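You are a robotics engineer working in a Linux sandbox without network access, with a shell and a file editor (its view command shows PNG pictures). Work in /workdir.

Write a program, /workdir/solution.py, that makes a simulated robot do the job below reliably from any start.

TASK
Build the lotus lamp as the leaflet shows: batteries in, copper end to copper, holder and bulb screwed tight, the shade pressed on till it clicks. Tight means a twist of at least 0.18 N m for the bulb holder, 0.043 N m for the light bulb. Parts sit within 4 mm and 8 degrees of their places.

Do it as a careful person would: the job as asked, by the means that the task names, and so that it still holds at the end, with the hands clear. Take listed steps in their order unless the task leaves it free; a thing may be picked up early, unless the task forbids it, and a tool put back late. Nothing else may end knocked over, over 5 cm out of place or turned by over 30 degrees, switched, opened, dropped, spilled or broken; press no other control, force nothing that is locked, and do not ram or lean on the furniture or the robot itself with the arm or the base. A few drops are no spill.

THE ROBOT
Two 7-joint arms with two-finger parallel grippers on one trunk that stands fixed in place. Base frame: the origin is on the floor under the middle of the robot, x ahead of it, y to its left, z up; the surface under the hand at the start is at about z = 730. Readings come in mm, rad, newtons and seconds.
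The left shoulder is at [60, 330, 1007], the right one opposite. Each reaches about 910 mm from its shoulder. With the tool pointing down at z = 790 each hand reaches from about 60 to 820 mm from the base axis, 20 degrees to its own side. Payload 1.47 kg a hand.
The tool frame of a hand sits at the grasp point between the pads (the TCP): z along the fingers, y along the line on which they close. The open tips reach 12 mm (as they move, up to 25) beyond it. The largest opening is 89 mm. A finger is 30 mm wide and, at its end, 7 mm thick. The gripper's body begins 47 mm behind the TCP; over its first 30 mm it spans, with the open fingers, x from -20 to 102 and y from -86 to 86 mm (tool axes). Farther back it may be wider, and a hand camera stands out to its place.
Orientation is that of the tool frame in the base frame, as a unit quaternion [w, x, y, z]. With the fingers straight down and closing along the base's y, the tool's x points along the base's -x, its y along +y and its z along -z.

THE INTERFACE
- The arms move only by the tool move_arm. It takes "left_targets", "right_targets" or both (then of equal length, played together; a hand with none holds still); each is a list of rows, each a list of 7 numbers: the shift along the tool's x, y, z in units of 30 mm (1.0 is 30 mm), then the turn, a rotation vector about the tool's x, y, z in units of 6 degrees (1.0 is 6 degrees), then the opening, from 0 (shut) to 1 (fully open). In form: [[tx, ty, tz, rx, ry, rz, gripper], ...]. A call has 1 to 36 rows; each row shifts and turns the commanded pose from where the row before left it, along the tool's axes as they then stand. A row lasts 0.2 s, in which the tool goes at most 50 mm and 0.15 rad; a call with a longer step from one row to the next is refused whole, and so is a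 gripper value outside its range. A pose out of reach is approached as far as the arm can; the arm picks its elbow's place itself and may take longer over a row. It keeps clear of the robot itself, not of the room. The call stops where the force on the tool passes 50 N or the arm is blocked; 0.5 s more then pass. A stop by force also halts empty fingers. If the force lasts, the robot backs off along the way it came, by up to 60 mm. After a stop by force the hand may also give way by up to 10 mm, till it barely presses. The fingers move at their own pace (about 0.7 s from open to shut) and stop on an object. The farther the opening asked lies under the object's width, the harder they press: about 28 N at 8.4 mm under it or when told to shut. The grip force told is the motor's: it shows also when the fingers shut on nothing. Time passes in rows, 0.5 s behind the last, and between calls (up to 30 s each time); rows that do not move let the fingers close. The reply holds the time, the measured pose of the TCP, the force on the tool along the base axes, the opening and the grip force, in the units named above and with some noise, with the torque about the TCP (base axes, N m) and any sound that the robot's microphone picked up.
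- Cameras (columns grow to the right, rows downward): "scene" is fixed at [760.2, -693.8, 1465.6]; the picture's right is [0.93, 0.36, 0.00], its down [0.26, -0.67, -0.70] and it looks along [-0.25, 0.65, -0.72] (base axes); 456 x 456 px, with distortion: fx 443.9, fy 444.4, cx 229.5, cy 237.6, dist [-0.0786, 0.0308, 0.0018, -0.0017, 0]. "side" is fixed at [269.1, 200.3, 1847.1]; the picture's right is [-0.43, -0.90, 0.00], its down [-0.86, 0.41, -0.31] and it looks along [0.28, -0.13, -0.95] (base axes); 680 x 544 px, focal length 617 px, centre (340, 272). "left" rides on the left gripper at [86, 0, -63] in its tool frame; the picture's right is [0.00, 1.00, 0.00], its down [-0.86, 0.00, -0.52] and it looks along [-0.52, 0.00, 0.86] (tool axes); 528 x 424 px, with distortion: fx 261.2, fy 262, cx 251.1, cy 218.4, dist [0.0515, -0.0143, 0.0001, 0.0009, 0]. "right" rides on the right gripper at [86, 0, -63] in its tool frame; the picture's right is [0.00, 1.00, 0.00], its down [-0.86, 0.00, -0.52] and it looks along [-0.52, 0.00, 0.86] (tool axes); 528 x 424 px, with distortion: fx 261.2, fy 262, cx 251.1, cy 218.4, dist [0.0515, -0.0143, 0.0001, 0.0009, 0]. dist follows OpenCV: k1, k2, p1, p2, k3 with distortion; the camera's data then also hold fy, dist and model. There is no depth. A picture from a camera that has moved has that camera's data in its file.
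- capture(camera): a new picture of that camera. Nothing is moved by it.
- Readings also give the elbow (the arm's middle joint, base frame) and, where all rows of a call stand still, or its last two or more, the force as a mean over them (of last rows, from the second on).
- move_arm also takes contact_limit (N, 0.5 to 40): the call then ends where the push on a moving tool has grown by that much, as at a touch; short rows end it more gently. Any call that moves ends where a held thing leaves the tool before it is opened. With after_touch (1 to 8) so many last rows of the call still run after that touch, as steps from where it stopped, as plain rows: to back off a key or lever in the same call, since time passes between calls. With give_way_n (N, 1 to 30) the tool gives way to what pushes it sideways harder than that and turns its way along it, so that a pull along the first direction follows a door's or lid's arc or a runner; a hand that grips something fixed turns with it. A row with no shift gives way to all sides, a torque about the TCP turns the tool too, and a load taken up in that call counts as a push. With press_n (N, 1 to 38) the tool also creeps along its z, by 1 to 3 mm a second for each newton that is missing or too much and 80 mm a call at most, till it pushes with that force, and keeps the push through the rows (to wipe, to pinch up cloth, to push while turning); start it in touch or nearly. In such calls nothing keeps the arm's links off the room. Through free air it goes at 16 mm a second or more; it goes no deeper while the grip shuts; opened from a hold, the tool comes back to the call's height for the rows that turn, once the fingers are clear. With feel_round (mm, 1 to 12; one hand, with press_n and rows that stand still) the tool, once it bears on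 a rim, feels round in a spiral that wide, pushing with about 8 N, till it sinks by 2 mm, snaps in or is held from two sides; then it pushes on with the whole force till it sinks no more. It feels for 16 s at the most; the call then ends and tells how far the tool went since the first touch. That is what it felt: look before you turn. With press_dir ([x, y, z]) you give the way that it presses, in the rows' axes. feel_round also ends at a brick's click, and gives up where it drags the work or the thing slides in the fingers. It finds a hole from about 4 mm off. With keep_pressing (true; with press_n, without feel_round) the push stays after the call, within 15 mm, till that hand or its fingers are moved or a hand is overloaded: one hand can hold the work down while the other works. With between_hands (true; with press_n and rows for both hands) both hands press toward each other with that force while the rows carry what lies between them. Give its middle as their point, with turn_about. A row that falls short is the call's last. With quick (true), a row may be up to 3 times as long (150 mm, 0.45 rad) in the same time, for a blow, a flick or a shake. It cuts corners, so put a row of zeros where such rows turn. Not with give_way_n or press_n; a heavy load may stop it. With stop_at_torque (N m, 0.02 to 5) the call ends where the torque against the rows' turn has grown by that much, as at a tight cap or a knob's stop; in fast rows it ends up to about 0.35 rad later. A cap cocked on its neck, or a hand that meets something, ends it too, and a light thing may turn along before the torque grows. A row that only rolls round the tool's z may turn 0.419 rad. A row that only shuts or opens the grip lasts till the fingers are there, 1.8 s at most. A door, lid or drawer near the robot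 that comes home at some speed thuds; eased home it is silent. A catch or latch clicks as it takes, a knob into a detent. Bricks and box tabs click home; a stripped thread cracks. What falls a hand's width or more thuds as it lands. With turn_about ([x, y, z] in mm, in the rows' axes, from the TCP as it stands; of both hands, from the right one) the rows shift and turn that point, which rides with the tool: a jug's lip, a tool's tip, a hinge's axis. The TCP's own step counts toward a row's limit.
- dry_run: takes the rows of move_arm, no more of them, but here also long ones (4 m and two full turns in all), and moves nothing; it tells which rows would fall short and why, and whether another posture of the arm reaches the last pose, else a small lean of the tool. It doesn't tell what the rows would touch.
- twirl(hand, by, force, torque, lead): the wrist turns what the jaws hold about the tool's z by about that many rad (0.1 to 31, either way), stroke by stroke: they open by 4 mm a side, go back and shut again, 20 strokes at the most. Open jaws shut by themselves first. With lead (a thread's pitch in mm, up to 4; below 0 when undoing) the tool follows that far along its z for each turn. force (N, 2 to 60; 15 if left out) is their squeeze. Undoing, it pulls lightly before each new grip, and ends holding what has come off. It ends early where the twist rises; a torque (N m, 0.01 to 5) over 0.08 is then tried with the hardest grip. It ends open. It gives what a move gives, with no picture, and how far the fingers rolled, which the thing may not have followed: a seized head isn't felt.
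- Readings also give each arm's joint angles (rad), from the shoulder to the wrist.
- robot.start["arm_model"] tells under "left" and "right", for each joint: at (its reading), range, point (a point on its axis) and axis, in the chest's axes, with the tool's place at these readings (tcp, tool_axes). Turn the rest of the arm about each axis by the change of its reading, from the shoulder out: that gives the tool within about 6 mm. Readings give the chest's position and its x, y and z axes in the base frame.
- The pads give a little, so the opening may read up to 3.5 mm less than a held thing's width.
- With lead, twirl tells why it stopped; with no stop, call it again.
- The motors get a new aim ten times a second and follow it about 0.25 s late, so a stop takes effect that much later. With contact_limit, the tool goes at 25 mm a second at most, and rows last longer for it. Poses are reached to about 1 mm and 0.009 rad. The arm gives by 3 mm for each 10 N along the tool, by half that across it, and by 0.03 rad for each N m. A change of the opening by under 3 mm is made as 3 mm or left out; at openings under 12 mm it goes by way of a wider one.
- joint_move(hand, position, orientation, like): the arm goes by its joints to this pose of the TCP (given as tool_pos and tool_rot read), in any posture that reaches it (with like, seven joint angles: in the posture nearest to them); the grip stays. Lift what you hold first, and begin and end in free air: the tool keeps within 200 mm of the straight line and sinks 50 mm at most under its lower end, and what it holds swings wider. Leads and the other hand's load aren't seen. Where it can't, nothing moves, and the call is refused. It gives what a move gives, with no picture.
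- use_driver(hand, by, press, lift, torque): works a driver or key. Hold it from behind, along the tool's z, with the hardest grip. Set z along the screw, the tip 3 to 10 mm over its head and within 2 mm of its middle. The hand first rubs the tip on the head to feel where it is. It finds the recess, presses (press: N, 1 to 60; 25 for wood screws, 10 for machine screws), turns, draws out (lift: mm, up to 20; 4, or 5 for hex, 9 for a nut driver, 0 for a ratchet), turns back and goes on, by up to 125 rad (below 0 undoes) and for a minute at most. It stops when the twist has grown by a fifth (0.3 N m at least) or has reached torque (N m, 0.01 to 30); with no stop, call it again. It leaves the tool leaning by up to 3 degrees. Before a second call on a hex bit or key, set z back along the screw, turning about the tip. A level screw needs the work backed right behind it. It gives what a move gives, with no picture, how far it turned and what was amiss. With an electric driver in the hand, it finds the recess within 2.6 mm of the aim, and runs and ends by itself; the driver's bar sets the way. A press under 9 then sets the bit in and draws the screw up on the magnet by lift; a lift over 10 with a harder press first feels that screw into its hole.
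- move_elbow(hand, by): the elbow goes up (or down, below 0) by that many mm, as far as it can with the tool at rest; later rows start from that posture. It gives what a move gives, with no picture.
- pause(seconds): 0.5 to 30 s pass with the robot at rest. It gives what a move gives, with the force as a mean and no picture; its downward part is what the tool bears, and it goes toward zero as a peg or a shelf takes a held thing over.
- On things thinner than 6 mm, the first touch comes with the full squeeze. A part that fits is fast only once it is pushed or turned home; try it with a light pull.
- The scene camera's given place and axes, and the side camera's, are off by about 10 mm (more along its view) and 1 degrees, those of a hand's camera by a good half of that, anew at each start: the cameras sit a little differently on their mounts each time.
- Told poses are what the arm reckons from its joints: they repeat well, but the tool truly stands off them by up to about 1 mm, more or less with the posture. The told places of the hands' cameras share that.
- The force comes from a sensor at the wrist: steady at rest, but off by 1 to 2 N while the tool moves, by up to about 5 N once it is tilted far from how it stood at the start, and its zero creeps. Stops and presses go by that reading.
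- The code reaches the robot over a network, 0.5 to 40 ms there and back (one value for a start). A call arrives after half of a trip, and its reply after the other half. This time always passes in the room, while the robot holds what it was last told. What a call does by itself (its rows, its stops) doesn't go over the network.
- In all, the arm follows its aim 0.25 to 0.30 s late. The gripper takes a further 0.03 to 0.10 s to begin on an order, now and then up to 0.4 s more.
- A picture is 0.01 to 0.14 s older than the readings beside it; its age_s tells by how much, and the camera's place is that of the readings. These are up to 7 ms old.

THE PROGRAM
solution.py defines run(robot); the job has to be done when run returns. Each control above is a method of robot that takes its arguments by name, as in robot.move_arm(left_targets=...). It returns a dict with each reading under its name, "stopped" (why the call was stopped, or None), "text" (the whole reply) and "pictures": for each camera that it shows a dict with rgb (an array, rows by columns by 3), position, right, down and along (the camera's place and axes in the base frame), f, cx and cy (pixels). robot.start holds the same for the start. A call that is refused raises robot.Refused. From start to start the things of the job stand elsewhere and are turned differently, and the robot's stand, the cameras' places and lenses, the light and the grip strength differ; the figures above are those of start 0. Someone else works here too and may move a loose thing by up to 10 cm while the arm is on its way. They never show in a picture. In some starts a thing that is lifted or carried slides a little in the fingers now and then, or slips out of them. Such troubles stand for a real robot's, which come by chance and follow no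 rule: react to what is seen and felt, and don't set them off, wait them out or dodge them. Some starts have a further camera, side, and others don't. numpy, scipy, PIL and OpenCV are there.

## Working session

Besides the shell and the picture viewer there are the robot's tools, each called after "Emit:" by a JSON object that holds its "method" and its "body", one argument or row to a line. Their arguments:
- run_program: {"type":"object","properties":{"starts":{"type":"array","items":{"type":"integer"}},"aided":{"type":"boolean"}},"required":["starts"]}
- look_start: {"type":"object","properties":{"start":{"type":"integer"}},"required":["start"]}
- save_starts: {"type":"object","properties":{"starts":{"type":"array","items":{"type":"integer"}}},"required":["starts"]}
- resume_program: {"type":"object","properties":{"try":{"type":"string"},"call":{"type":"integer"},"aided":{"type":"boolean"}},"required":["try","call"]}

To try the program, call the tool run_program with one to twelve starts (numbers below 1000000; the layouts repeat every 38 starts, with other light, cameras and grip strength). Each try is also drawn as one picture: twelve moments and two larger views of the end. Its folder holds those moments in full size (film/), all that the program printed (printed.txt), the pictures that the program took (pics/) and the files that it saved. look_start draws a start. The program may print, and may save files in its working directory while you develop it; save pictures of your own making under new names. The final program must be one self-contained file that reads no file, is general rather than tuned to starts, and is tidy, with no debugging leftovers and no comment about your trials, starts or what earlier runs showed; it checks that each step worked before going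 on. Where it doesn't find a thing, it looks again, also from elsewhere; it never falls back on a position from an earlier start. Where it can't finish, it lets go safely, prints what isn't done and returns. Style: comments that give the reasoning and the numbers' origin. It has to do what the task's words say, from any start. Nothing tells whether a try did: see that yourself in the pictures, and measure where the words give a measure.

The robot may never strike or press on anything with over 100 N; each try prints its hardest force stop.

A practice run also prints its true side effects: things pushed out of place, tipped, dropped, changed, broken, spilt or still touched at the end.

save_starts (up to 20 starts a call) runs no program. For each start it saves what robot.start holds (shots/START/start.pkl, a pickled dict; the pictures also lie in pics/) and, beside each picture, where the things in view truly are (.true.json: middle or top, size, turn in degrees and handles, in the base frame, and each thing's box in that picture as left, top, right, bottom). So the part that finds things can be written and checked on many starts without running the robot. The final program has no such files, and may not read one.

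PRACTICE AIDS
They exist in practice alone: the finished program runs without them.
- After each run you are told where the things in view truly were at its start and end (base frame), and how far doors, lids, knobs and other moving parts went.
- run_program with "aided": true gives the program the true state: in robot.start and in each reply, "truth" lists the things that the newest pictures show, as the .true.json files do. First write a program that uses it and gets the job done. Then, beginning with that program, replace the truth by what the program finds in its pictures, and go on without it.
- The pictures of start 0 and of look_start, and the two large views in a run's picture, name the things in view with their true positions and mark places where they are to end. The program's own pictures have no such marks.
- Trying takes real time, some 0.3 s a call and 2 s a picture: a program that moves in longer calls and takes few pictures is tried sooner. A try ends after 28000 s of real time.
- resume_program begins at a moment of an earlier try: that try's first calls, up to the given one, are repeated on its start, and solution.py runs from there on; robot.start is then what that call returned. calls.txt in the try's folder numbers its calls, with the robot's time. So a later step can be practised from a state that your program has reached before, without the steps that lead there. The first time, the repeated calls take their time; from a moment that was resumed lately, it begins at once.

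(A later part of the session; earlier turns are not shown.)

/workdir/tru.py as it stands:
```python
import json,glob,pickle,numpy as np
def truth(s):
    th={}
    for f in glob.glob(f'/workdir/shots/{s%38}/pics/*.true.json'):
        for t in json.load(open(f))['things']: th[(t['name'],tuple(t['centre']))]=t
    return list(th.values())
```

```bash
cd /workdir && cat src/i_bench.py
```

```text
# ---------------------------------------------------------------- looking, fetching and putting down

# Big and strongly coloured parts are sought first, so that their ground is ruled out for the plain ones.
SUPPLY = {COVER: 1, LARGE: 1, MEDIUM: 1, LEAF: 2, CALYX: 1, SHADE: 1, BATTERY: 2, HOLDER: 1, CROWN: 1,
          SLEEVE: 3, SMALL: 1, BULB: 1, SPACER: 2, STAND: 1}

# Where a hand's camera goes to see its half of the table: x, distance from the middle, yaw and lean.
# The wide spread of yaws is what tells how the camera sits on the hand.
LOOKOUTS = [(540, 430, -45, 15), (540, 240, 30, 15), (600, 200, -10, 52), (530, 30, 45, 25),
            (720, 40, 10, 38), (720, 240, -25, 31), (680, 260, 0, 0), (700, 450, 25, 31)]


class Bench:
    """What is known of the table, and the two arms at it: one works, the other watches the lamp."""

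    def __init__(self, robot):
        self.arms = [Arm(robot, "left"), Arm(robot, "right")]
        self.lamp = self.leaflet = self.map = None
        self.loose, self.refuted = [], []
        self.worker, self.skew = None, np.zeros(3)      # skew: how far the watcher sees the lamp off the worker's view
        self.held = None                                # the arm and its part, with the part's frame in the tool's
        self.origin = None                              # that part as it lay

    def other(self, arm):
        return self.arms[1 - self.arms.index(arm)]

    def ground(self, points):
        on_foot = np.linalg.norm(points[..., :2] - self.lamp.frame[:2, 3], axis=-1) < FOOT.radius + 1
        return np.where(on_foot, self.lamp.frame[2, 3] + FOOT.height, self.map.ground(points))

    def room(self, arm, without=None, lamp=None):
        # The leaflet's marks don't reach to its edges, so they are spread by 45 mm in its plane.
        leaflet = [self.leaflet + [0.5 * z, y, z] for y in (-45, 0, 45) for z in (-45, 0, 45)]
        clouds = [thing.cloud for thing in self.loose if thing is not without]
        return Room(self.ground, clouds + leaflet + [self.lamp.cloud if lamp is None else lamp,
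                                                     hand_cloud(self.other(arm).pose)])

    def survey(self):
        """Looks over the whole table from above the lamp's height and finds the lamp and the loose parts."""
        self.worker, views, marks = None, [], []
        for arm in self.arms:
            arm.rest()
        for arm in self.arms:
            taken = []
            for x, y, yaw, lean in LOOKOUTS:
                eye = np.array([x, 85 + y * arm.sign, 0.0])
                rot = tool(arm.heading(eye) + yaw * arm.sign, lean)
                arm.move(pose([*(eye - rot @ CAMERA)[:2], TABLE + 325], rot), gap=FULL_GAP)
                taken.append(arm.look())
            arm.rest()
            if self.leaflet is None:
                arm.mount, seen = calibrate(taken)
                marks.append(seen)
                say("  mount", arm.mount)  # DBG
            for view in taken:
                view.correct(arm.mount)
            views += taken
        if self.leaflet is None:
            self.leaflet = leaflet_marks(np.vstack(marks))
        lamp = self.lamp or self.find_lamp(views)
        lamp.locate(sorted(views, key=lambda view: np.linalg.norm(view.eye - lamp.frame[:3, 3]))[:4])
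        self.lamp = lamp
        for view in views:
            view.hide(lamp.cloud[lamp.body[:, 2] > 40])
        self.map = Map(views, self.leaflet)
        self.map.free &= ~self.map.footprint(lamp.cloud[lamp.body[:, 2] < 40], 2)
        self.loose = [thing for kind, count in SUPPLY.items() if count > lamp.count(kind)
                      for thing in self.map.find(kind, count - lamp.count(kind), self.refuted)]
        for thing in self.loose: say("  ", thing.kind.name, thing.centre, thing.frame[:3, 2], thing.why)  # DBG

    def find_lamp(self, views):
        for foot in Map(views, self.leaflet).find(FOOT, 1):
            lamp = Lamp(pose([*foot.centre[:2], TABLE]))
            lamp.frame = lamp.search(sorted(views, key=lambda view: np.linalg.norm(view.eye - foot.centre))[:4])[1]
            return lamp
        raise Trouble("the lamp's foot is not to be seen")

    def travel(self, arm, goal, gap=None, then=()):
        """Takes the hand to the goal by a clear way, after which it can also reach the poses in then."""
        boxes = gripper_boxes(max(arm.gap, gap or 0))
        if self.held:
            cloud = self.held[1].cloud
            boxes = np.concatenate([boxes, [[cloud.min(0), cloud.max(0)]]])
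        for _ in range(2):
            for route in self.room(arm).routes(arm, goal, boxes)[:3]:
                if arm.can_reach(*route, *then):
                    return arm.move(*route, gap=gap)
            say("    NO ROUTE", arm.side, goal[:3, 3], arm.joints)  # DBG
            arm.rest()      # the elbow may have wandered into a corner of its range
        raise Trouble(f"the {arm.side} hand cannot get there")

    def make_way(self, arm, point):
        """Takes the other arm away if it is low or near the point."""
        other = self.other(arm)
        if other.pose[2, 3] < TABLE + 320 or np.linalg.norm(other.pose[:2, 3] - point[:2]) < 290:
            other.rest(160 * (other.distance(point) < 450))

    def look_at(self, arm, point, distance):
        hands = self.room(arm).viewpoints(arm, point, distance)
        if hands is None:
            raise Trouble(f"the {arm.side} hand finds no place to look from")
        views = []
        for hand in sorted(hands, key=lambda hand: np.linalg.norm(hand[:3, 3] - arm.pose[:3, 3])):
            self.travel(arm, hand, FULL_GAP)
            views.append(arm.look())
        return views

    def measure_lamp(self, arm):
        """Finds the lamp with this arm's own camera, whose errors its later moves share."""
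        views = self.look_at(arm, carry(self.lamp.frame, UP * 0.65 * self.lamp.top), 190 + 0.35 * self.lamp.top)
        if self.lamp.locate(views) > 25:
            return self.measure_lamp(arm)
        return views

    def post(self, arm):
        """Where an arm stands to watch the lamp: clear of the other hand, with the foot and the top in its picture."""
        return pose(self.lamp.frame[:3, 3] + [0, 215 * arm.sign, 330], tool(90 * arm.sign, -20))

    def take_over(self, arm):
        """Makes this arm the one that works at the lamp, and the other its watcher."""
        if self.worker is not arm:
            self.worker, self.skew = None, np.zeros(3)
            self.to_post(self.other(arm))
            self.measure_lamp(arm)
            self.worker = arm
            seen = self.lamp.match(self.lamp.frame, [self.watch()], 5.0, (30, 30, 2, 0.03, 0.03, 5))[1]
            self.skew = (seen - self.lamp.frame)[:3, 3]
            say("    skew", self.skew)  # DBG
            if np.linalg.norm(self.skew) > 8:
                raise Trouble("the two cameras disagree on where the lamp stands")

    def to_post(self, arm):
        if np.linalg.norm((arm.pose - self.post(arm))[:3, 3]) > 25:
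            self.travel(arm, self.post(arm), FULL_GAP) if not self.held else arm.move(self.post(arm), gap=FULL_GAP)

    def watch(self):
        """The watcher's picture, without what the working hand covers."""
        view = self.other(self.worker).look()
        view.eye = view.eye - self.skew
        view.hide_hand(self.worker.pose, self.worker.gap)
        return view

    def inspect(self, arm, thing):
        """Corrects the thing's frame from two close pictures, which it returns."""
        self.make_way(arm, thing.centre)
        kind, views = thing.kind, self.look_at(arm, thing.centre, 165 + thing.kind.radius / 2)
        frame, score = best_fit(kind, thing.frame, views, 0.78)
        say("    inspect", round(score, 2), carry(frame, kind.shape.middle), frame[:3, 2], carry(frame, kind.shape.middle) - thing.centre)  # DBG
        draw(kind.shape, frame, views, "inspect " + kind.name)  # DBG
        if score < 0.45:
            self.refuted.append(thing.centre)
            raise Trouble(f"the {kind.name} is not where it was seen")
        thing.frame = frame
        return views

    def plan_grasp(self, arm, thing, suits):
        """The best grasp that suits what is to be done with the part, as (cost, hand, width), or None."""
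        for grasp in itertools.islice(self.room(arm, thing).grasps(arm, thing), 60):
            if suits(arm, inverse(grasp[1]) @ upright_in(grasp[1], thing)):
                return grasp
        return None

    def fetch(self, kind, suits, watched=True):
        """Takes up a part of the kind, in a way for which suits(arm, the part's frame in the tool's) holds."""
        thing = next((thing for thing in self.loose if thing.kind is kind), None)
        if thing is None:
            raise Trouble(f"no {kind.name} is to be seen")
        arm = min(self.arms, key=lambda arm: arm.distance(thing.centre))
        if watched:
            self.take_over(arm)
        views = self.inspect(arm, thing)
        grasp = self.plan_grasp(arm, thing, suits)
        if grasp is None or grasp[0] > 30:
            second = self.plan_grasp(self.other(arm), thing, suits)
            say("    other arm", grasp and grasp[0], second and second[0])  # DBG
            if second and (grasp is None or second[0] + 12 < grasp[0]):
                arm = self.other(arm)
                if watched:
                    self.take_over(arm)
                views = self.inspect(arm, thing)
                grasp = self.plan_grasp(arm, thing, suits)
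        if grasp is None:
            self.refuted.append(thing.centre)
            raise Trouble(f"there is no way to grip the {kind.name}")
        self.pick(arm, thing, views, *grasp[1:])
        return arm

    def pick(self, arm, thing, views, hand, width):
        kind = thing.kind
        thing.frame = upright_in(hand, thing)
        grip = inverse(thing.frame) @ hand
        say("    grasp", arm.side, hand[:3, 3], hand[:3, 2], round(arm.roll(hand)), "in part", grip[:3, 3], grip[:3, 2])  # DBG
        self.travel(arm, hand @ pose([0, 0, -45]), width + 9, [hand])
        # Someone may have moved it meanwhile, so it is looked at once more from right above.
        last = arm.look()
        before, thing.frame = thing.centre, fit(kind.shape, thing.frame, views + [last] * 2, 2.0, (2, 2, 1, 2, 2, 2))
        score = agreement(kind.shape, thing.frame, [last])
        say("    last look", round(score, 2), thing.centre - before)  # DBG
        draw(kind.shape, thing.frame, [last], "last")  # DBG
        if score < 0.3:
            raise Trouble(f"the {kind.name} has moved")
        hand = shifted(hand, thing.centre - before)
        arm.move(hand @ pose([0, 0, -20]))
        if arm.touch(hand, 4):
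            short = (inverse(arm.pose) @ hand)[2, 3]
            say("    touched", round(short, 1))  # DBG
            if short > 6:
                raise Trouble(f"the fingers met something beside the {kind.name}")
            arm.move(arm.command @ pose([0, 0, -0.5]), free=False)
        arm.fingers(0)
        say("    gap", arm.gap, arm.squeeze, arm.force)  # DBG
        if not -4 < arm.gap - width < 3:
            raise Trouble(f"the fingers did not close on the {kind.name}")
        # The pads centre the part and turn its axis along them.
        frame = inverse(arm.pose) @ thing.frame
        axis, middle = frame[:3, 2], carry(frame, UP * np.mean(kind.grips[0][1:]))
        frame = pose(middle * [1, 0, 1], turn(swing(axis, unit(axis * [1, 0, 1])))) @ shifted(frame, -middle)
        self.loose.remove(thing)
        self.held, self.origin = (arm, Thing(kind, frame)), thing
        arm.move(arm.drawn_in(shifted(arm.command, UP * 25)), step=15)
        arm.move(arm.drawn_in(shifted(arm.command, UP * 45)))

    def check_grip(self, views):
        """Measures how the part sits in the fingers, since it may have slid."""
        arm, part = self.held
        guess, closing = arm.pose @ part.frame, arm.pose[:3, 1]
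        across = unit(np.cross(closing, guess[:3, 2]))
        axes = np.c_[across, closing, np.cross(across, closing)]
        frame = fit(part.kind.shape, guess, views, 4.0, (3, 0.5, 3, 1.5, 8, 8), axes)
        score = agreement(part.kind.shape, frame, views)
        say("    in hand", round(score, 2), (carry(frame, part.kind.shape.middle) - carry(guess, part.kind.shape.middle)) @ axes, turn_vector(frame[:3, :3] @ guess[:3, :3].T) @ axes, arm.gap)  # DBG
        draw(part.kind.shape, frame, views, "in hand")  # DBG
        if arm.gap < 5 or score < 0.25:
            raise Trouble(f"the {part.kind.name} is not in the fingers as it was taken")
        part.frame = inverse(arm.pose) @ frame

    def carried(self):
        arm, part = self.held
        return Thing(part.kind, arm.pose @ part.frame)

    def let_go(self, arm, room=8):
        arm.fingers(min(arm.gap + room, FULL_GAP))
        self.held = None

    def rise(self, arm):
        """Lifts the hand straight up, near the lamp till the fingers and their load are above it."""
        lowest = min(arm.pose[2, 3] - 25, self.carried().cloud[:, 2].min() if self.held else np.inf)
        near = np.linalg.norm((arm.pose - self.lamp.frame)[:2, 3]) < 110
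        level_ = self.lamp.frame[2, 3] + self.lamp.top + 15 if near else TABLE + 70
        if lowest < level_:
            arm.move(arm.drawn_in(shifted(arm.command, UP * (level_ - lowest))), step=25)

    def put_back(self):
        """Sets the part in the fingers down where it came from."""
        arm, part = self.held
        if arm.gap > 5:
            self.rise(arm)
            hand = self.origin.frame @ inverse(part.frame)
            self.travel(arm, arm.drawn_in(shifted(hand, UP * 70)), then=[hand])
            arm.move(shifted(hand, UP * 15))
            arm.touch(shifted(hand, -UP), 4)
        self.let_go(arm)

    def clear_hands(self):
        """Brings both hands to rest, empty, from wherever a step has left them."""
        if self.held:
            try:
                self.put_back()
            except Trouble as trouble:
                print(f"Setting a part down: {trouble}.")
                arm = self.held[0]
                arm.touch(shifted(arm.command, UP * (TABLE - self.carried().cloud[:, 2].min())), 4)
                self.let_go(arm)
        for arm in sorted(self.arms, key=lambda arm: -arm.pose[2, 3]):
            if arm.squeeze > 5:
                self.let_go(arm)
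            if self.lamp:
                self.rise(arm)
            arm.rest()
```

```bash
cd /workdir && cat src/j_job.py
```

```text
# ---------------------------------------------------------------- the steps of the job

class Job(Bench):
    def steps(self):
        """The leaflet's steps in their order, each as its name, a method and that method's arguments."""
        steps = [("the first battery", self.insert_battery, 1), ("the second battery", self.insert_battery, -1)]
        for kind, seat, yaw in STACK:
            steps.append((f"the {kind.name} at {seat} mm", self.put_on, kind, seat, yaw))
            # The torques asked lie 40 % over those that count as tight; the pitches were measured.
            if kind is HOLDER:
                steps.append(("tightening the bulb holder", self.tighten, kind, seat, 1.25, 0.25))
            if kind is BULB:
                steps.append(("tightening the light bulb", self.tighten, kind, seat, 2.8, 0.06))
        return steps + [("pressing the shade home", self.press_shade)]

    # ---- the lamp's place

    def best_stand(self):
        """A place for the lamp on the bare table that both hands reach from above, and a turn for the batteries."""
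        grid, here = self.map.grid, self.lamp.frame[:3, 3]
        parts = self.map.distances(self.map.footprint(np.vstack([thing.cloud for thing in self.loose] + [grid[0, :1]])))
        reach = np.max([arm.distance(grid) for arm in self.arms], axis=0)
        # Straight down and above the stem, a hand reaches 660 mm; beside the lamp it needs 170 mm to work.
        cost = 0.4 * np.maximum(reach - 560, 0) + 5 * np.maximum(reach - 645, 0) + 0.3 * np.maximum(170 - parts, 0)
        cost += 0.5 * np.maximum(430 - grid[..., 0], 0)
        for space, least in ((parts, 72), (self.map.distances(self.map.boards), 64),
                             (self.map.distances(~self.map.table), 85)):
            cost += 20 * np.maximum(least - space, 0)
        flat = self.lamp.frame[2, 3] < TABLE + 1
        spot = here
        if not flat or cost[self.map.cells(here)] > cost.min() + 15:
            # It is carried just above the boards, so its way must not lead nearer to a part than it stands.
            least = min(64, parts[self.map.cells(here)] - 3)
            spots = grid.reshape(-1, 3)[np.argsort(cost, axis=None)[:6000]]
            spot = next((s for s in spots if parts[self.map.cells(np.linspace(here, s, 40))].min() > least), here)
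        yaw = bearing(self.lamp.frame[:3, 0])
        if self.lamp.count(BATTERY) < 2:
            # With the cradles across the right arm's line, that hand can lean along them from either end.
            off = wrap(self.arms[1].heading(spot) + 90 - yaw, 180)
            yaw += off if abs(off) > 20 or spot is not here else 0
        return pose([*spot[:2], TABLE], turn(UP * yaw))

    def stand_lamp(self):
        """Moves the lamp to its best place, if it is not there, by its stem or else by the bulb holder."""
        goal = self.best_stand()
        say("  stand", self.lamp.frame[:3, 3], round(bearing(self.lamp.frame[:3, 0])), "->", goal[:3, 3], round(bearing(goal[:3, 0])))  # DBG
        if np.allclose(goal, self.lamp.frame, atol=0.05, rtol=0):
            return
        arm = min(self.arms, key=lambda arm: arm.distance(self.lamp.frame[:3, 3]))
        self.measure_lamp(arm)
        goal = self.best_stand()
        handle = next((part for part in self.lamp.parts if part.kind is HOLDER), self.lamp.parts[1])
        rest = np.vstack([part.cloud for part in self.lamp.parts if part is not handle])
        room = self.room(arm, lamp=carry(self.lamp.frame, rest))
        for _, hand, width in room.grasps(arm, Thing(handle.kind, self.lamp.frame @ handle.frame)):
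            end = goal @ inverse(self.lamp.frame) @ hand
            if abs(hand[:3, 1] @ self.lamp.frame[:3, 2]) < 0.02 and arm.strain(end) < 5:
                break
        else:
            raise Trouble("there is no way to grip the lamp")
        say("    grasp", arm.side, hand[:3, 3], hand[:3, 2], round(arm.roll(hand)), round(arm.roll(end)))  # DBG
        self.travel(arm, arm.drawn_in(shifted(hand, UP * 45)), width + 20, [hand, end])
        if arm.touch(hand, 4):
            raise Trouble("the fingers met something above the lamp")
        arm.fingers(0)
        say("    gap", arm.gap)  # DBG
        if abs(arm.gap - width) > 4:
            raise Trouble("the fingers did not close on the lamp")
        try:
            # The arm sags 4 mm under the lamp's 12 N, which leaves 4 mm above the boards.
            arm.move(shifted(hand, UP * 14), step=5, free=False)
            say("    lifted", arm.force, arm.pose[:3, 3])  # DBG
            arm.move(shifted(end, UP * 14), step=8, free=False)
        finally:
            arm.touch(shifted(arm.command, UP * (end[2, 3] - arm.command[2, 3])), 16, 2)
            self.lamp.frame = arm.command @ inverse(end) @ goal
            self.lamp.frame = pose([*self.lamp.frame[:2, 3], TABLE], turn(UP * bearing(self.lamp.frame[:3, 0])))
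            self.let_go(arm, 20)
            self.rise(arm)

    # ---- batteries

    def cradle_poses(self, arm, part, seat):
        """Hand poses that lay a battery, sitting so in the tool, in its seat: (tipped, level), or None.

        The hand is rolled about the battery, as little as it takes to keep 6 mm from the stem.
        """
        room, boxes, axis = self.room(arm), gripper_boxes(20), seat[:3, 2]
        stem, across = carry(self.lamp.frame, STEM.cloud), np.cross(axis, UP)
        flat_end = carry(seat, -25 * UP)
        tip = pose(flat_end, turn(9 * across)) @ pose(-flat_end)
        hands = [seat @ pose(rot=turn(UP * spin)) @ inverse(part) for spin in range(0, 360, 3)]
        hands = [hand for hand in hands if hand[2, 2] < 0 and abs(hand[2, 1]) < 0.4]
        for hand in sorted(hands, key=lambda hand: abs(hand[2, 1])):
            both = [shifted(tip @ hand, UP * 8), shifted(hand, UP * 3)]
            if arm.strain(hand) < 12 and all(box_distance(each, boxes, stem) > 6 and room.headroom(each, boxes) > 0
                                             and room.clearance(arm, each, boxes[6:]) > 5 for each in both):
                return tip @ hand, hand
        return None

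    def insert_battery(self, side):
        """The plates leave only 1.6 mm of play, so the flat end goes in first and feels its way to its plate."""
        near = min(self.arms, key=lambda arm: arm.sign)
        self.make_way(near, self.lamp.frame[:3, 3])
        copper = self.lamp.copper_end(side, self.measure_lamp(near))
        seat = pose([0, side * CRADLE, 21], turn([0, 90 * copper, 0]))
        for _ in range(3):
            arm = self.fetch(BATTERY, lambda arm, part: self.cradle_poses(arm, part, self.lamp.frame @ seat), False)
            self.make_way(arm, self.lamp.frame[:3, 3])
            for _ in range(4):
                if self.lay_battery(arm, seat):
                    break
            else:
                raise Trouble("the battery does not go into its cradle")
            self.let_go(arm, 5.5)
            back = -unit(arm.command[:3, 2] * [1, 1, 0])
            views = []
            for way in ([UP * 25, back * 35], [back * 55 + UP * 20]):
                arm.move(*(shifted(arm.command, by) for by in np.cumsum(way, axis=0)), step=15)
                views.append(arm.look())
            self.lamp.locate(views)
            frame, score = best_fit(BATTERY, self.lamp.frame @ seat, views, 0.6)
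            off = inverse(self.lamp.frame @ seat) @ frame
            say("    SEAT battery", round(score, 2), off[:3, 3], off[:3, 2])  # DBG
            draw(BATTERY.shape, frame, views, "seat")  # DBG
            if score < 0.4:
                raise Trouble("the battery is not in its cradle")
            if np.linalg.norm(off[:3, 3]) < 3.5 and off[2, 2] > np.cos(np.radians(6)):
                return self.lamp.add(BATTERY, seat)
            self.loose.insert(0, Thing(BATTERY, frame))
        raise Trouble("the battery does not lie flat in its cradle")

    def lay_battery(self, arm, seat):
        part = self.held[1]

        def poses():
            found = self.cradle_poses(arm, part.frame, self.lamp.frame @ seat)
            if found is None:
                raise Trouble("the hand cannot reach the cradle with the battery")
            return found

        # The hand comes from behind, where the camera sees the foot past the fingers: first from above the stem.
        for behind, above in ((95, 235), (40, 25)):
            hand = poses()[1]
            back = -unit(hand[:3, 2] * [1, 1, 0])
            if above > 100:
                self.travel(arm, shifted(hand, back * behind + UP * above), then=[shifted(hand, back * behind), hand])
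            else:
                arm.move(shifted(hand, back * 95 + UP * 45), shifted(hand, back * behind + UP * above), step=30)
            view = arm.look()
            self.check_grip([view])
            view.hide(self.carried().cloud)
            moved = self.lamp.locate([view])
            draw(self.lamp, self.lamp.frame, [view], "foot")  # DBG
            if moved > 15:
                return False
        tipped, hand = poses()
        plate = -(self.lamp.frame @ seat)[:3, 2]
        arm.move(shifted(tipped, UP * 20 - plate * 4), step=15)
        if arm.touch(shifted(tipped, UP * 8 - plate * 4), 5, 2):
            say("    stopped above the cradle", arm.pose[:3, 3] - tipped[:3, 3])  # DBG
        met = arm.touch(shifted(arm.command, plate * 6.5), 4, 0.8)
        along = plate * ((arm.pose - tipped)[:3, 3] @ plate - 0.7)
        say("    slid", met, (arm.pose - tipped)[:3, 3] @ plate, arm.force)  # DBG
        arm.move(shifted(hand, along + UP * 8), step=2, free=False)
        arm.touch(shifted(hand, along - UP), 6, 1.5)
        high = (arm.pose - hand)[2, 3]
        say("    lowered", round(high, 1), arm.force, "roll", round(np.degrees(np.arcsin(hand[2, 1]))))  # DBG
        if high > 4.5:
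            arm.move(shifted(arm.command, UP * 20), step=10)
            arm.move(shifted(arm.command, back * 95))
        return high <= 4.5

    # ---- the parts on the stem

    @staticmethod
    def rim(kind):
        """The height at which a part's underside meets what it goes onto: the holder's neck or the stem's top."""
        return 249 if kind in (BULB, SHADE) else STEM_TOP

    def placing(self, arm, kind, part, seat, yaw):
        """The part's frame on the lamp, in that of its equal turns which is best for the hand, or None."""
        room, boxes = self.room(arm), gripper_boxes(kind.grips[0][0] + 4)
        watcher = hand_cloud(self.post(self.other(arm)))
        options = []
        for spin in np.arange(0, 360, kind.period or 10):
            target = pose(UP * seat, turn(UP * (90 + yaw + spin)))
            hand = self.lamp.frame @ target @ inverse(part)
            high = shifted(hand, UP * (self.lamp.top + 15 - seat))
            # With the camera's side toward the watcher, the watcher sees the part between the fingers.
            cost = arm.strain(high) + abs(wrap(split(hand[:3, :3])[1] + 90 * arm.sign)) / 15
            options.append((cost + 2 * (40 - box_distance(high, boxes, watcher)), hand, target))
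        for cost, hand, target in sorted(options, key=lambda option: option[0])[:6]:
            entered = shifted(hand, UP * max(0, self.rim(kind) - 7 - seat - 6 * (kind is SHADE)))
            if cost < 60 and box_distance(entered, boxes, self.lamp.cloud) > 0.5:
                return target
        return None

    def put_on(self, kind, seat, yaw):
        arm = self.fetch(kind, lambda arm, part: self.placing(arm, kind, part, seat, yaw) is not None)
        part = self.held[1]
        for _ in range(5):
            target = self.placing(arm, kind, part.frame, seat, yaw)
            if target is None:
                raise Trouble(f"the hand cannot reach the lamp with the {kind.name}")
            # It rises to the lamp's height well beside it, in case the lamp has been moved.
            hover = shifted(self.lamp.frame @ target @ inverse(part.frame), UP * (self.lamp.top + 15 - seat))
            self.travel(arm, arm.drawn_in(shifted(hover, -130 * level(90 * -arm.sign * 0.75))), then=[hover])
            self.to_post(self.other(arm))
            arm.move(hover)
            views = [self.watch(), arm.look()]
            if self.find_lamp_past(views[0]) < 15:
                self.check_grip(views)
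                if self.thread(arm, target):
                    break
        else:
            raise Trouble(f"the {kind.name} does not go onto the lamp")
        self.let_go(arm, 4.5 if kind is CROWN else 8)
        if arm.command[2, 2] > -0.6:        # level fingers are drawn out backward
            arm.move(arm.command @ pose([0, 0, -60]), step=15)
        self.rise(arm)
        self.check_seat(kind, target)

    def find_lamp_past(self, view):
        """Follows the lamp in the watcher's picture, past the carried part; tells how far it has moved."""
        clear = view.clear.copy()
        if self.held:
            view.hide(self.carried().cloud)
        moved = self.lamp.locate([view], 1.5)
        draw(self.lamp, self.lamp.frame, [view], "watch")  # DBG
        view.clear = clear
        return moved

    def thread(self, arm, target):
        """Lowers the carried part onto the lamp as far as the hand can follow; true if it is on."""
        part, seat = self.held[1], target[2, 3]
        hand, rim = self.lamp.frame @ target @ inverse(part.frame), self.rim(part.kind)

        def at(height):
            return shifted(hand, UP * (height - seat))

        def height():
            return self.carried().frame[2, 3] - self.lamp.frame[2, 3]

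        boxes, lowest = gripper_boxes(arm.gap + (4.5 if part.kind is CROWN else 8)), rim - 7
        while lowest > seat - 1 and box_distance(at(lowest - 2), boxes, self.lamp.cloud) > 2.5:
            lowest -= 2
        arm.move(at(np.flatnonzero(self.lamp.girth).max() + 5), step=15)
        stopped = arm.touch(at(max(lowest, rim - 15)), 8)
        say("    entry", stopped, round(height() - rim, 1), arm.force, "lowest", lowest)  # DBG
        if height() > rim - 3.5:
            before = arm.pose  # DBG
            arm.press(8, feel_round=3.5)
            say("    FELT", round(height() - rim, 1), (arm.pose - before)[:3, 3], arm.stopped, arm.force)  # DBG
        elif not stopped:
            arm.touch(at(lowest), 6, 6)
        # Only if the lamp still stands under the part has the way down been the stem's.
        self.find_lamp_past(self.watch())
        beside = np.linalg.norm((self.carried().frame - self.lamp.frame)[:2, 3])
        say("    down to", round(height(), 1), "beside", (self.carried().frame - self.lamp.frame)[:2, 3])  # DBG
        if height() < rim - 3.5 and beside < 6:
            return True
        self.rise(arm)
        return False

    def measure_part(self, kind, target):
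        """How a part on the lamp stands, in the lamp's frame, and its agreement with both hands' pictures."""
        views = [self.watch(), self.worker.look()]
        frame = fit(kind.shape, self.lamp.frame @ target, views, 5.0, (1, 1, 4, 2, 2, 10))
        score, frame = agreement(kind.shape, frame, views), inverse(self.lamp.frame) @ frame
        say("    SEAT", kind.name, round(score, 2), (frame - target)[:3, 3], turn_vector(frame[:3, :3] @ target[:3, :3].T))  # DBG
        draw(kind.shape, self.lamp.frame @ frame, views, "seat")  # DBG
        return frame, score

    def check_seat(self, kind, target):
        loose = 5.5 * (kind in (HOLDER, BULB))      # a screw part stands this high on its thread
        frame, score = self.measure_part(kind, shifted(target, UP * loose))
        self.lamp.add(kind, pose(target[:3, 3], frame[:3, :3]) if kind.period else target)

    def over_lamp(self, height, gap):
        """Brings the working hand, pointing down, above the lamp; returns its pose at that height of the TCP."""
        self.take_over(self.worker or min(self.arms, key=lambda arm: arm.distance(self.lamp.frame[:3, 3])))
        arm = self.worker
        for _ in range(3):
            hand = pose(carry(self.lamp.frame, UP * height), tool(arm.heading(self.lamp.frame[:3, 3])))
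            above = shifted(hand, UP * (self.lamp.top + 45 - height))
            self.to_post(self.other(arm))
            self.travel(arm, above, gap, [hand])
            if self.find_lamp_past(self.watch()) < 2:
                return hand
        raise Trouble("the lamp does not stand still")

    def tighten(self, kind, seat, pitch, torque):
        width, low, _ = kind.grips[0]
        hand = self.over_lamp(seat + 5.5 + low + fingertip(width), width + 12)
        arm = self.worker
        if arm.touch(hand, 4):
            raise Trouble(f"the fingers met the {kind.name}")
        # The thread is about 5.5 mm long; three calls turn it 1.8 times that far.
        tight = False
        for _ in range(3):
            tight = tight or arm.twirl(by=0.6 * 2 * np.pi * 5.5 / pitch, force=15, torque=torque, lead=pitch)
            say("    twirl", arm.pose[:3, 3], arm.text)  # DBG
        self.rise(arm)
        frame, score = self.measure_part(kind, pose(UP * seat))
        if not tight or frame[2, 3] > seat + 2.5:
            raise Trouble(f"the {kind.name} is not screwed home")

    def press_shade(self):
        """Pushes on the shade's tip, which the nearly shut fingers straddle, till it snaps in."""
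        top = STACK[-1][1] + SHADE.height
        hand = self.over_lamp(top + 12, 12)
        arm = self.worker
        arm.heard = ""
        arm.touch(hand, 4)
        # The arm gives 0.3 mm for each newton, so the push grows in steps of 4 N, to 47 N at most.
        start = arm.command
        for depth in np.arange(1.3, 20, 1.3):
            arm.run([shifted(start, -UP * depth)] * 2)
            say("    press", arm.pose[2, 3], arm.force, arm.heard)  # DBG
            if arm.heard or arm.stopped or arm.force[2] > 44:
                break
        arm.lose_track()
        arm.move(shifted(arm.command, UP * 50), step=15)
        self.measure_part(SHADE, pose(UP * STACK[-1][1]))  # DBG
        if "snap" not in arm.heard and "click" not in arm.heard:
            raise Trouble("the shade has not clicked")


def run(robot):
    job = Job(robot)
    steps, fresh, failures = job.steps(), False, 0
    while steps and failures < 5:
        name, step, *arguments = steps[0]
        say("==", name, "at", clock())  # DBG
        try:
            if not fresh:
                job.clear_hands()
                job.survey()
                job.stand_lamp()
                fresh = True
            step(*arguments)
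            steps, failures = steps[1:], 0
        except (Trouble, robot.Refused) as trouble:
            print(f"At {name}: {trouble}.")
            say("!! TROUBLE", trouble, where())  # DBG
            fresh, failures = False, failures + 1
    try:
        job.clear_hands()
    except (Trouble, robot.Refused) as trouble:
        print(f"At the end: {trouble}.")
    print("Not done: " + ", ".join(step[0] for step in steps) + "." if steps else "The lamp is built.")
```

Emit:
{"method": "run_program", "body": {
  "starts": [0]
}}

```text
start 0: the program ran to its end; ended at 398 s after 276 calls; force stops 0; side effects: none; picture: runs/027_start0/film.png
truly, at the start (base frame, mm): lamp foot middle [555.0, 79.0, 844.0], turned 114.0 degrees; battery middle [384.0, -119.0, 743.0], turned -78.0 degrees; battery middle [397.0, -182.0, 743.0], turned -78.0 degrees; foot cover middle [619.0, -357.0, 756.0], turned 93.0 degrees; stem sleeve middle [601.0, -263.0, 744.0], turned 143.0 degrees; leaf pair middle [657.0, -90.0, 743.0], turned 23.0 degrees; stem sleeve middle [452.0, -219.0, 744.0], turned -13.0 degrees; leaf pair middle [667.0, -179.0, 743.0], turned -168.0 degrees; stem sleeve middle [606.0, -17.0, 738.0], turned -177.0 degrees; calyx middle [466.0, 348.0, 743.0], turned 173.0 degrees; large petal tier middle [658.0, 482.0, 752.0], turned -62.0 degrees; spacer middle [508.0, 541.0, 740.0], turned 50.0 degrees; medium petal tier middle [593.0, 257.0, 757.0], turned 151.0 degrees; spacer middle [377.0, 260.0, 740.0], turned -16.0 degrees; small petal tier middle [368.0, 474.0, 758.0], turned -39.0 degrees; stamen crown middle [460.0, 267.0, 741.0], turned -97.0 degrees
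truly, at the end (base frame, mm): lamp foot middle [432.0, 74.0, 844.0], turned 43.0 degrees; battery middle [384.0, -119.0, 743.0], turned -78.0 degrees; battery middle [397.0, -182.0, 743.0], turned -78.0 degrees; foot cover middle [619.0, -357.0, 756.0], turned 93.0 degrees; stem sleeve middle [601.0, -263.0, 744.0], turned 143.0 degrees; leaf pair middle [657.0, -90.0, 743.0], turned 23.0 degrees; stem sleeve middle [452.0, -219.0, 744.0], turned -13.0 degrees; leaf pair middle [667.0, -179.0, 743.0], turned -168.0 degrees; stem sleeve middle [606.0, -17.0, 738.0], turned -177.0 degrees; calyx middle [466.0, 348.0, 743.0], turned 173.0 degrees; large petal tier middle [658.0, 482.0, 752.0], turned -62.0 degrees; spacer middle [508.0, 541.0, 740.0], turned 50.0 degrees; medium petal tier middle [593.0, 257.0, 757.0], turned 151.0 degrees; spacer middle [377.0, 260.0, 740.0], turned -16.0 degrees; small petal tier middle [368.0, 474.0, 758.0], turned -39.0 degrees; stamen crown middle [460.0, 267.0, 741.0], turned -97.0 degrees
At the first battery: there is no way to grip the battery.
At the first battery: there is no way to grip the battery.
At the first battery: there is no way to grip the battery.
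At the first battery: there is no way to grip the battery.
At the first battery: there is no way to grip the battery.
Not done: the first battery, the second battery, the foot cover at 14 mm, the stem sleeve at 54 mm, the leaf pair at 70 mm, the stem sleeve at 82 mm, the leaf pair at 98 mm, the stem sleeve at 110 mm, the calyx at 126 mm, the large petal tier at 140 mm, the spacer at 156 mm, the medium petal tier at 165 mm, the spacer at 181 mm, the small petal tier at 190 mm, the stamen crown at 206 mm, the bulb holder at 216 mm, tightening the bulb holder, the light bulb at 236 mm, tightening the light bulb, the shade at 236 mm, pressing the shade home.
```

```bash
cd /workdir && ls runs/027_start0 && head -70 runs/027_start0/log.txt; cat off.py mont.py sub.py
```

```text
calls.txt
dbg.pkl
film
film.png
log.txt
pics
printed.txt
solution.py
== the first battery at 0 s, call 0, real 0
  mount [-1.31 -8.12  5.03 -0.2  -0.02 -0.18]
  mount [-2.9   5.36  7.43  0.85  0.65  0.07]
    lamp 0.81 [555.99  78.59 730.  ] 24.3 [-0. -0.]
   foot cover [ 619.3  -357.02  755.92] [0. 0. 1.] (0.86, 0.76)
   large petal tier [660.75 480.88 743.55] [-0.    0.03  1.  ] (0.78, 0.88)
   medium petal tier [594.8  256.76 743.91] [-0.02 -0.    1.  ] (0.68, 0.9)
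   leaf pair [ 667.36 -178.73  741.04] [ 0.01 -0.05  1.  ] (0.74, 0.97)
   leaf pair [656.67 -90.34 740.55] [0.19 0.03 0.98] (0.7, 0.96)
   calyx [471.95 347.79 743.71] [-0.03  0.01  1.  ] (0.44, 0.9)
   shade [ 347.41 -361.42  754.3 ] [0.61 0.74 0.28] (0.67, 0.9)
   battery [ 383.4  -119.01  742.85] [0.98 0.2  0.  ] (0.59, 0.93)
   battery [ 396.48 -182.57  742.83] [0.98 0.19 0.01] (0.54, 0.93)
   bulb holder [537.7  -84.09 752.35] [ 0.01 -0.    1.  ] (0.54, 0.87)
   stamen crown [461.91 267.51 741.62] [ 0.03 -0.03  1.  ] (0.55, 0.91)
   stem sleeve [ 600.92 -262.95  743.2 ] [0.   0.02 1.  ] (0.66, 0.97)
   stem sleeve [ 452.02 -219.21  743.4 ] [0.03 0.02 1.  ] (0.54, 0.97)
   stem sleeve [606.23 -16.98 737.12] [ 0.07 -0.02 -1.  ] (0.66, 0.8)
   small petal tier [370.91 473.8  744.01] [-0.01  0.01  1.  ] (0.57, 0.76)
   light bulb [ 459.67 -306.4   745.89] [ 0.86 -0.12  0.5 ] (0.76, 0.81)
   spacer [377.99 260.08 740.68] [0.09 0.03 1.  ] (0.65, 0.88)
   spacer [510.54 540.9  740.89] [-0.08  0.02 -1.  ] (0.57, 0.88)
   wooden ring [ 415.24 -270.87  741.28] [-0.01 -0.1   0.99] (0.36, 0.74)
  stand [555.99  78.59 730.  ] 24 -> [432.  72. 730.] -43
    lamp 0.84 [557.3   77.01 730.  ] 24.2 [ 1.31 -1.58]
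    grasp left [557.28  77.05 972.78] [ 0. -0. -1.] 1 -58
    gap 7.6
    lifted [  0.4  -0.5 -12.6] [557.3  77.1 986.7]
    lamp 0.87 [432.2   73.71 730.  ] -46.7 [0.2  1.71]
    copper 1 {1: np.float32(0.03299497), -1: np.float32(1.2078224)}
    inspect 0.91 [ 382.91 -118.8   742.78] [0.98 0.2  0.  ] [-0.48  0.21 -0.06]
    other arm None None
!! TROUBLE there is no way to grip the battery ['insert_battery:1455', 'fetch:1250']
== the first battery at 104 s, call 69, real 100
    lamp 0.85 [432.28  73.69 730.  ] -46.9 [ 0.08 -0.03]
   foot cover [ 619.17 -356.97  756.19] [0. 0. 1.] (0.85, 0.77)
   large petal tier [660.82 480.95 743.54] [-0.    0.03  1.  ] (0.78, 0.9)
   medium petal tier [594.66 256.61 743.36] [-0.02 -0.    1.  ] (0.69, 0.9)
   leaf pair [ 667.12 -178.71  741.62] [ 0.01 -0.05  1.  ] (0.74, 0.97)
   leaf pair [656.59 -90.39 740.6 ] [0.19 0.02 0.98] (0.7, 0.96)
   calyx [471.8  347.82 743.37] [-0.04  0.    1.  ] (0.44, 0.91)
   shade [ 347.08 -361.7   754.06] [0.6  0.74 0.29] (0.66, 0.89)
   battery [ 396.42 -182.67  742.67] [0.98 0.19 0.02] (0.55, 0.93)
   battery [ 383.44 -119.19  743.08] [0.98 0.2  0.  ] (0.58, 0.92)
   bulb holder [537.61 -84.18 752.62] [0.01 0.   1.  ] (0.54, 0.85)
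   stamen crown [461.61 267.31 741.29] [ 0.03 -0.02  1.  ] (0.55, 0.93)
   stem sleeve [ 600.89 -262.96  743.34] [-0.02 -0.03 -1.  ] (0.66, 0.96)
   stem sleeve [ 452.02 -219.21  743.35] [0.03 0.01 1.  ] (0.54, 0.97)
   stem sleeve [605.84 -17.3  737.33] [ 0.05 -0.07 -1.  ] (0.65, 0.79)
   small petal tier [370.53 473.85 743.45] [-0.01  0.01  1.  ] (0.64, 0.78)
   light bulb [ 459.73 -306.54  745.37] [ 0.81 -0.1   0.57] (0.79, 0.77)
   spacer [377.67 259.78 740.56] [-0.12 -0.06 -0.99] (0.67, 0.89)
   spacer [510.57 541.12 740.53] [-0.06  0.03 -1.  ] (0.64, 0.91)
   wooden ring [ 415.6  -271.29  741.95] [-0.03 -0.04  1.  ] (0.36, 0.74)
  stand [432.28  73.69 730.  ] -47 -> [432.28  73.69 730.  ] -47
    lamp 0.86 [432.22  73.76 730.  ] -46.8 [-0.07  0.07]
    copper 1 {1: np.float32(0.040704146), -1: np.float32(1.234919)}
    inspect 0.9 [ 395.9  -182.44  742.55] [0.98 0.2  0.  ] [-0.53  0.23 -0.12]
    other arm None None
!! TROUBLE there is no way to grip the battery ['insert_battery:1455', 'fetch:1250']
== the first battery at 174 s, call 120, real 165
    lamp 0.84 [432.33  73.77 730.  ] -46.7 [0.12 0.01]
   foot cover [ 619.31 -357.18  755.6 ] [0.   0.01 1.  ] (0.86, 0.75)
   large petal tier [660.69 480.93 743.36] [-0.    0.03  1.  ] (0.78, 0.85)
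   medium petal tier [594.66 256.59 743.55] [-0.02 -0.    1.  ] (0.68, 0.89)
   leaf pair [ 667.35 -178.8   740.85] [ 0.01 -0.04  1.  ] (0.74, 0.97)
   leaf pair [656.69 -90.33 740.39] [0.19 0.03 0.98] (0.71, 0.96)
   calyx [472.04 347.65 743.84] [-0.04  0.    1.  ] (0.44, 0.89)
   shade [ 346.53 -361.82  753.02] [0.61 0.75 0.27] (0.67, 0.88)
   battery [ 383.44 -119.16  743.01] [0.98 0.2  0.  ] (0.59, 0.93)
import sys,glob,pickle,types,os
src=''.join(open(f).read() for f in sorted(glob.glob('/workdir/src/[a-z]_*.py')))
exec(compile(src,'SRC','exec'))
from mont import mont
from tru import truth
np.set_printoptions(precision=2,suppress=True,linewidth=170)
def shots(run):
    S=pickle.load(open(f'/workdir/runs/{run}/shots.pkl','rb'))
    V=[]
    for s in S:
        v=View(s['pic'],types.SimpleNamespace(pose=s['pose'],gap=s['gap'],mount=np.zeros(6))); v.side=s['side']; v.name=s.get('name'); v.info=s; V.append(v)
    f=f'/workdir/runs/{run}/cal.pkl'
    if os.path.exists(f): cal=pickle.load(open(f,'rb'))
    else:
        cal={h:calibrate([v for v in V if v.side==h][:8]) for h in ('left','right')}; pickle.dump(cal,open(f,'wb'))
    for v in V: v.correct(cal[v.side][0])
    return V,cal
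def crop(v,c,half,size=300,pts=None,gamma=.8):
    uv=v.project(np.array(c,float)); h=half*v.focal[0]/((c-v.eye)@v.axes[:,2]); S=size/2/h
    M=np.array([[S,0,size/2-S*uv[0]],[0,S,size/2-S*uv[1]]]); im=cv2.warpAffine(v.rgb[...,::-1].copy(),M,(size,size),flags=cv2.INTER_CUBIC)
    im=(255*(im/255.)**gamma).astype(np.uint8)
    if pts is not None:
        for q in v.project(pts): cv2.circle(im,tuple(int(a*8) for a in M@[*q,1]),6,(0,0,255),-1,cv2.LINE_AA,3)
    return im
C0=dict(cover=(619,-357,756),leaf=(667,-179,743),sleeve=(452,-219,744),holder=(532,-85,750),battery=(397,-182,743),large=(658,482,752),medium=(593,257,757),small=(368,474,758),calyx=(466,348,743),crown=(460,267,741),spacer=(377,260,740))
RUNS=['022_start0','021_start40','021_start43']+[f'023_start{s}' for s in (42,46,47,51,61,71,75,39)]+['020_start27']
def picture(t):
    L=t[...,0]; rg=t[...,1]/1.3; yb=t[...,2]/1.3
    m=L+yb/3; return np.clip(170*np.exp(np.dstack([m-yb,m-rg/2,m+rg/2]))-16,0,255).astype(np.uint8)[::-1,::-1].copy()
import builtins; builtins.say=print
class R0: start=pickle.load(open('/workdir/shots/0/start.pkl','rb'))
ARMS=[Arm(R0,s) for s in ('left','right')]
ORDER=[(FOOT,1),(COVER,1),(LARGE,1),(MEDIUM,1),(LEAF,2),(CALYX,1),(SHADE,1),(BATTERY,2),(HOLDER,1),(CROWN,1),(SLEEVE,3),(SMALL,1),(BULB,1),(SPACER,2),(STAND,1)]
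def scene(r):
    V,cal=shots(r); m=Map(V[:16],leaflet_marks(np.vstack([cal[h][1] for h in cal])))
    return V,m,[t for k,n in ORDER for t in m.find(k,n)[:n]]
import sys, cv2, numpy as np
def mont(imgs, cols, out, scale=1.0, labels=None):
    imgs=[cv2.resize(i,None,fx=scale,fy=scale,interpolation=cv2.INTER_AREA if scale<1 else cv2.INTER_CUBIC) for i in imgs]
    h=max(i.shape[0] for i in imgs); w=max(i.shape[1] for i in imgs)
    rows=(len(imgs)+cols-1)//cols
    M=np.zeros((rows*h,cols*w,3),np.uint8)
    for k,i in enumerate(imgs):
        r,c=divmod(k,cols); M[r*h:r*h+i.shape[0],c*w:c*w+i.shape[1]]=i
        if labels: cv2.putText(M,str(labels[k]),(c*w+4,r*h+16),cv2.FONT_HERSHEY_SIMPLEX,0.55,(0,255,255),2)
    cv2.imwrite(out,M)
if __name__=='__main__':
    out=sys.argv[1]; cols=int(sys.argv[2]); scale=float(sys.argv[3]); fs=sys.argv[4:]
    mont([cv2.imread(f) for f in fs],cols,out,scale,[f.split('/')[-1][:-4] if 'shots' not in f else f.split('/')[1] for f in fs])
def sub(f,a,b):
    s=open(f).read(); assert s.count(a)==1,(f,a,s.count(a)); open(f,'w').write(s.replace(a,b))
```

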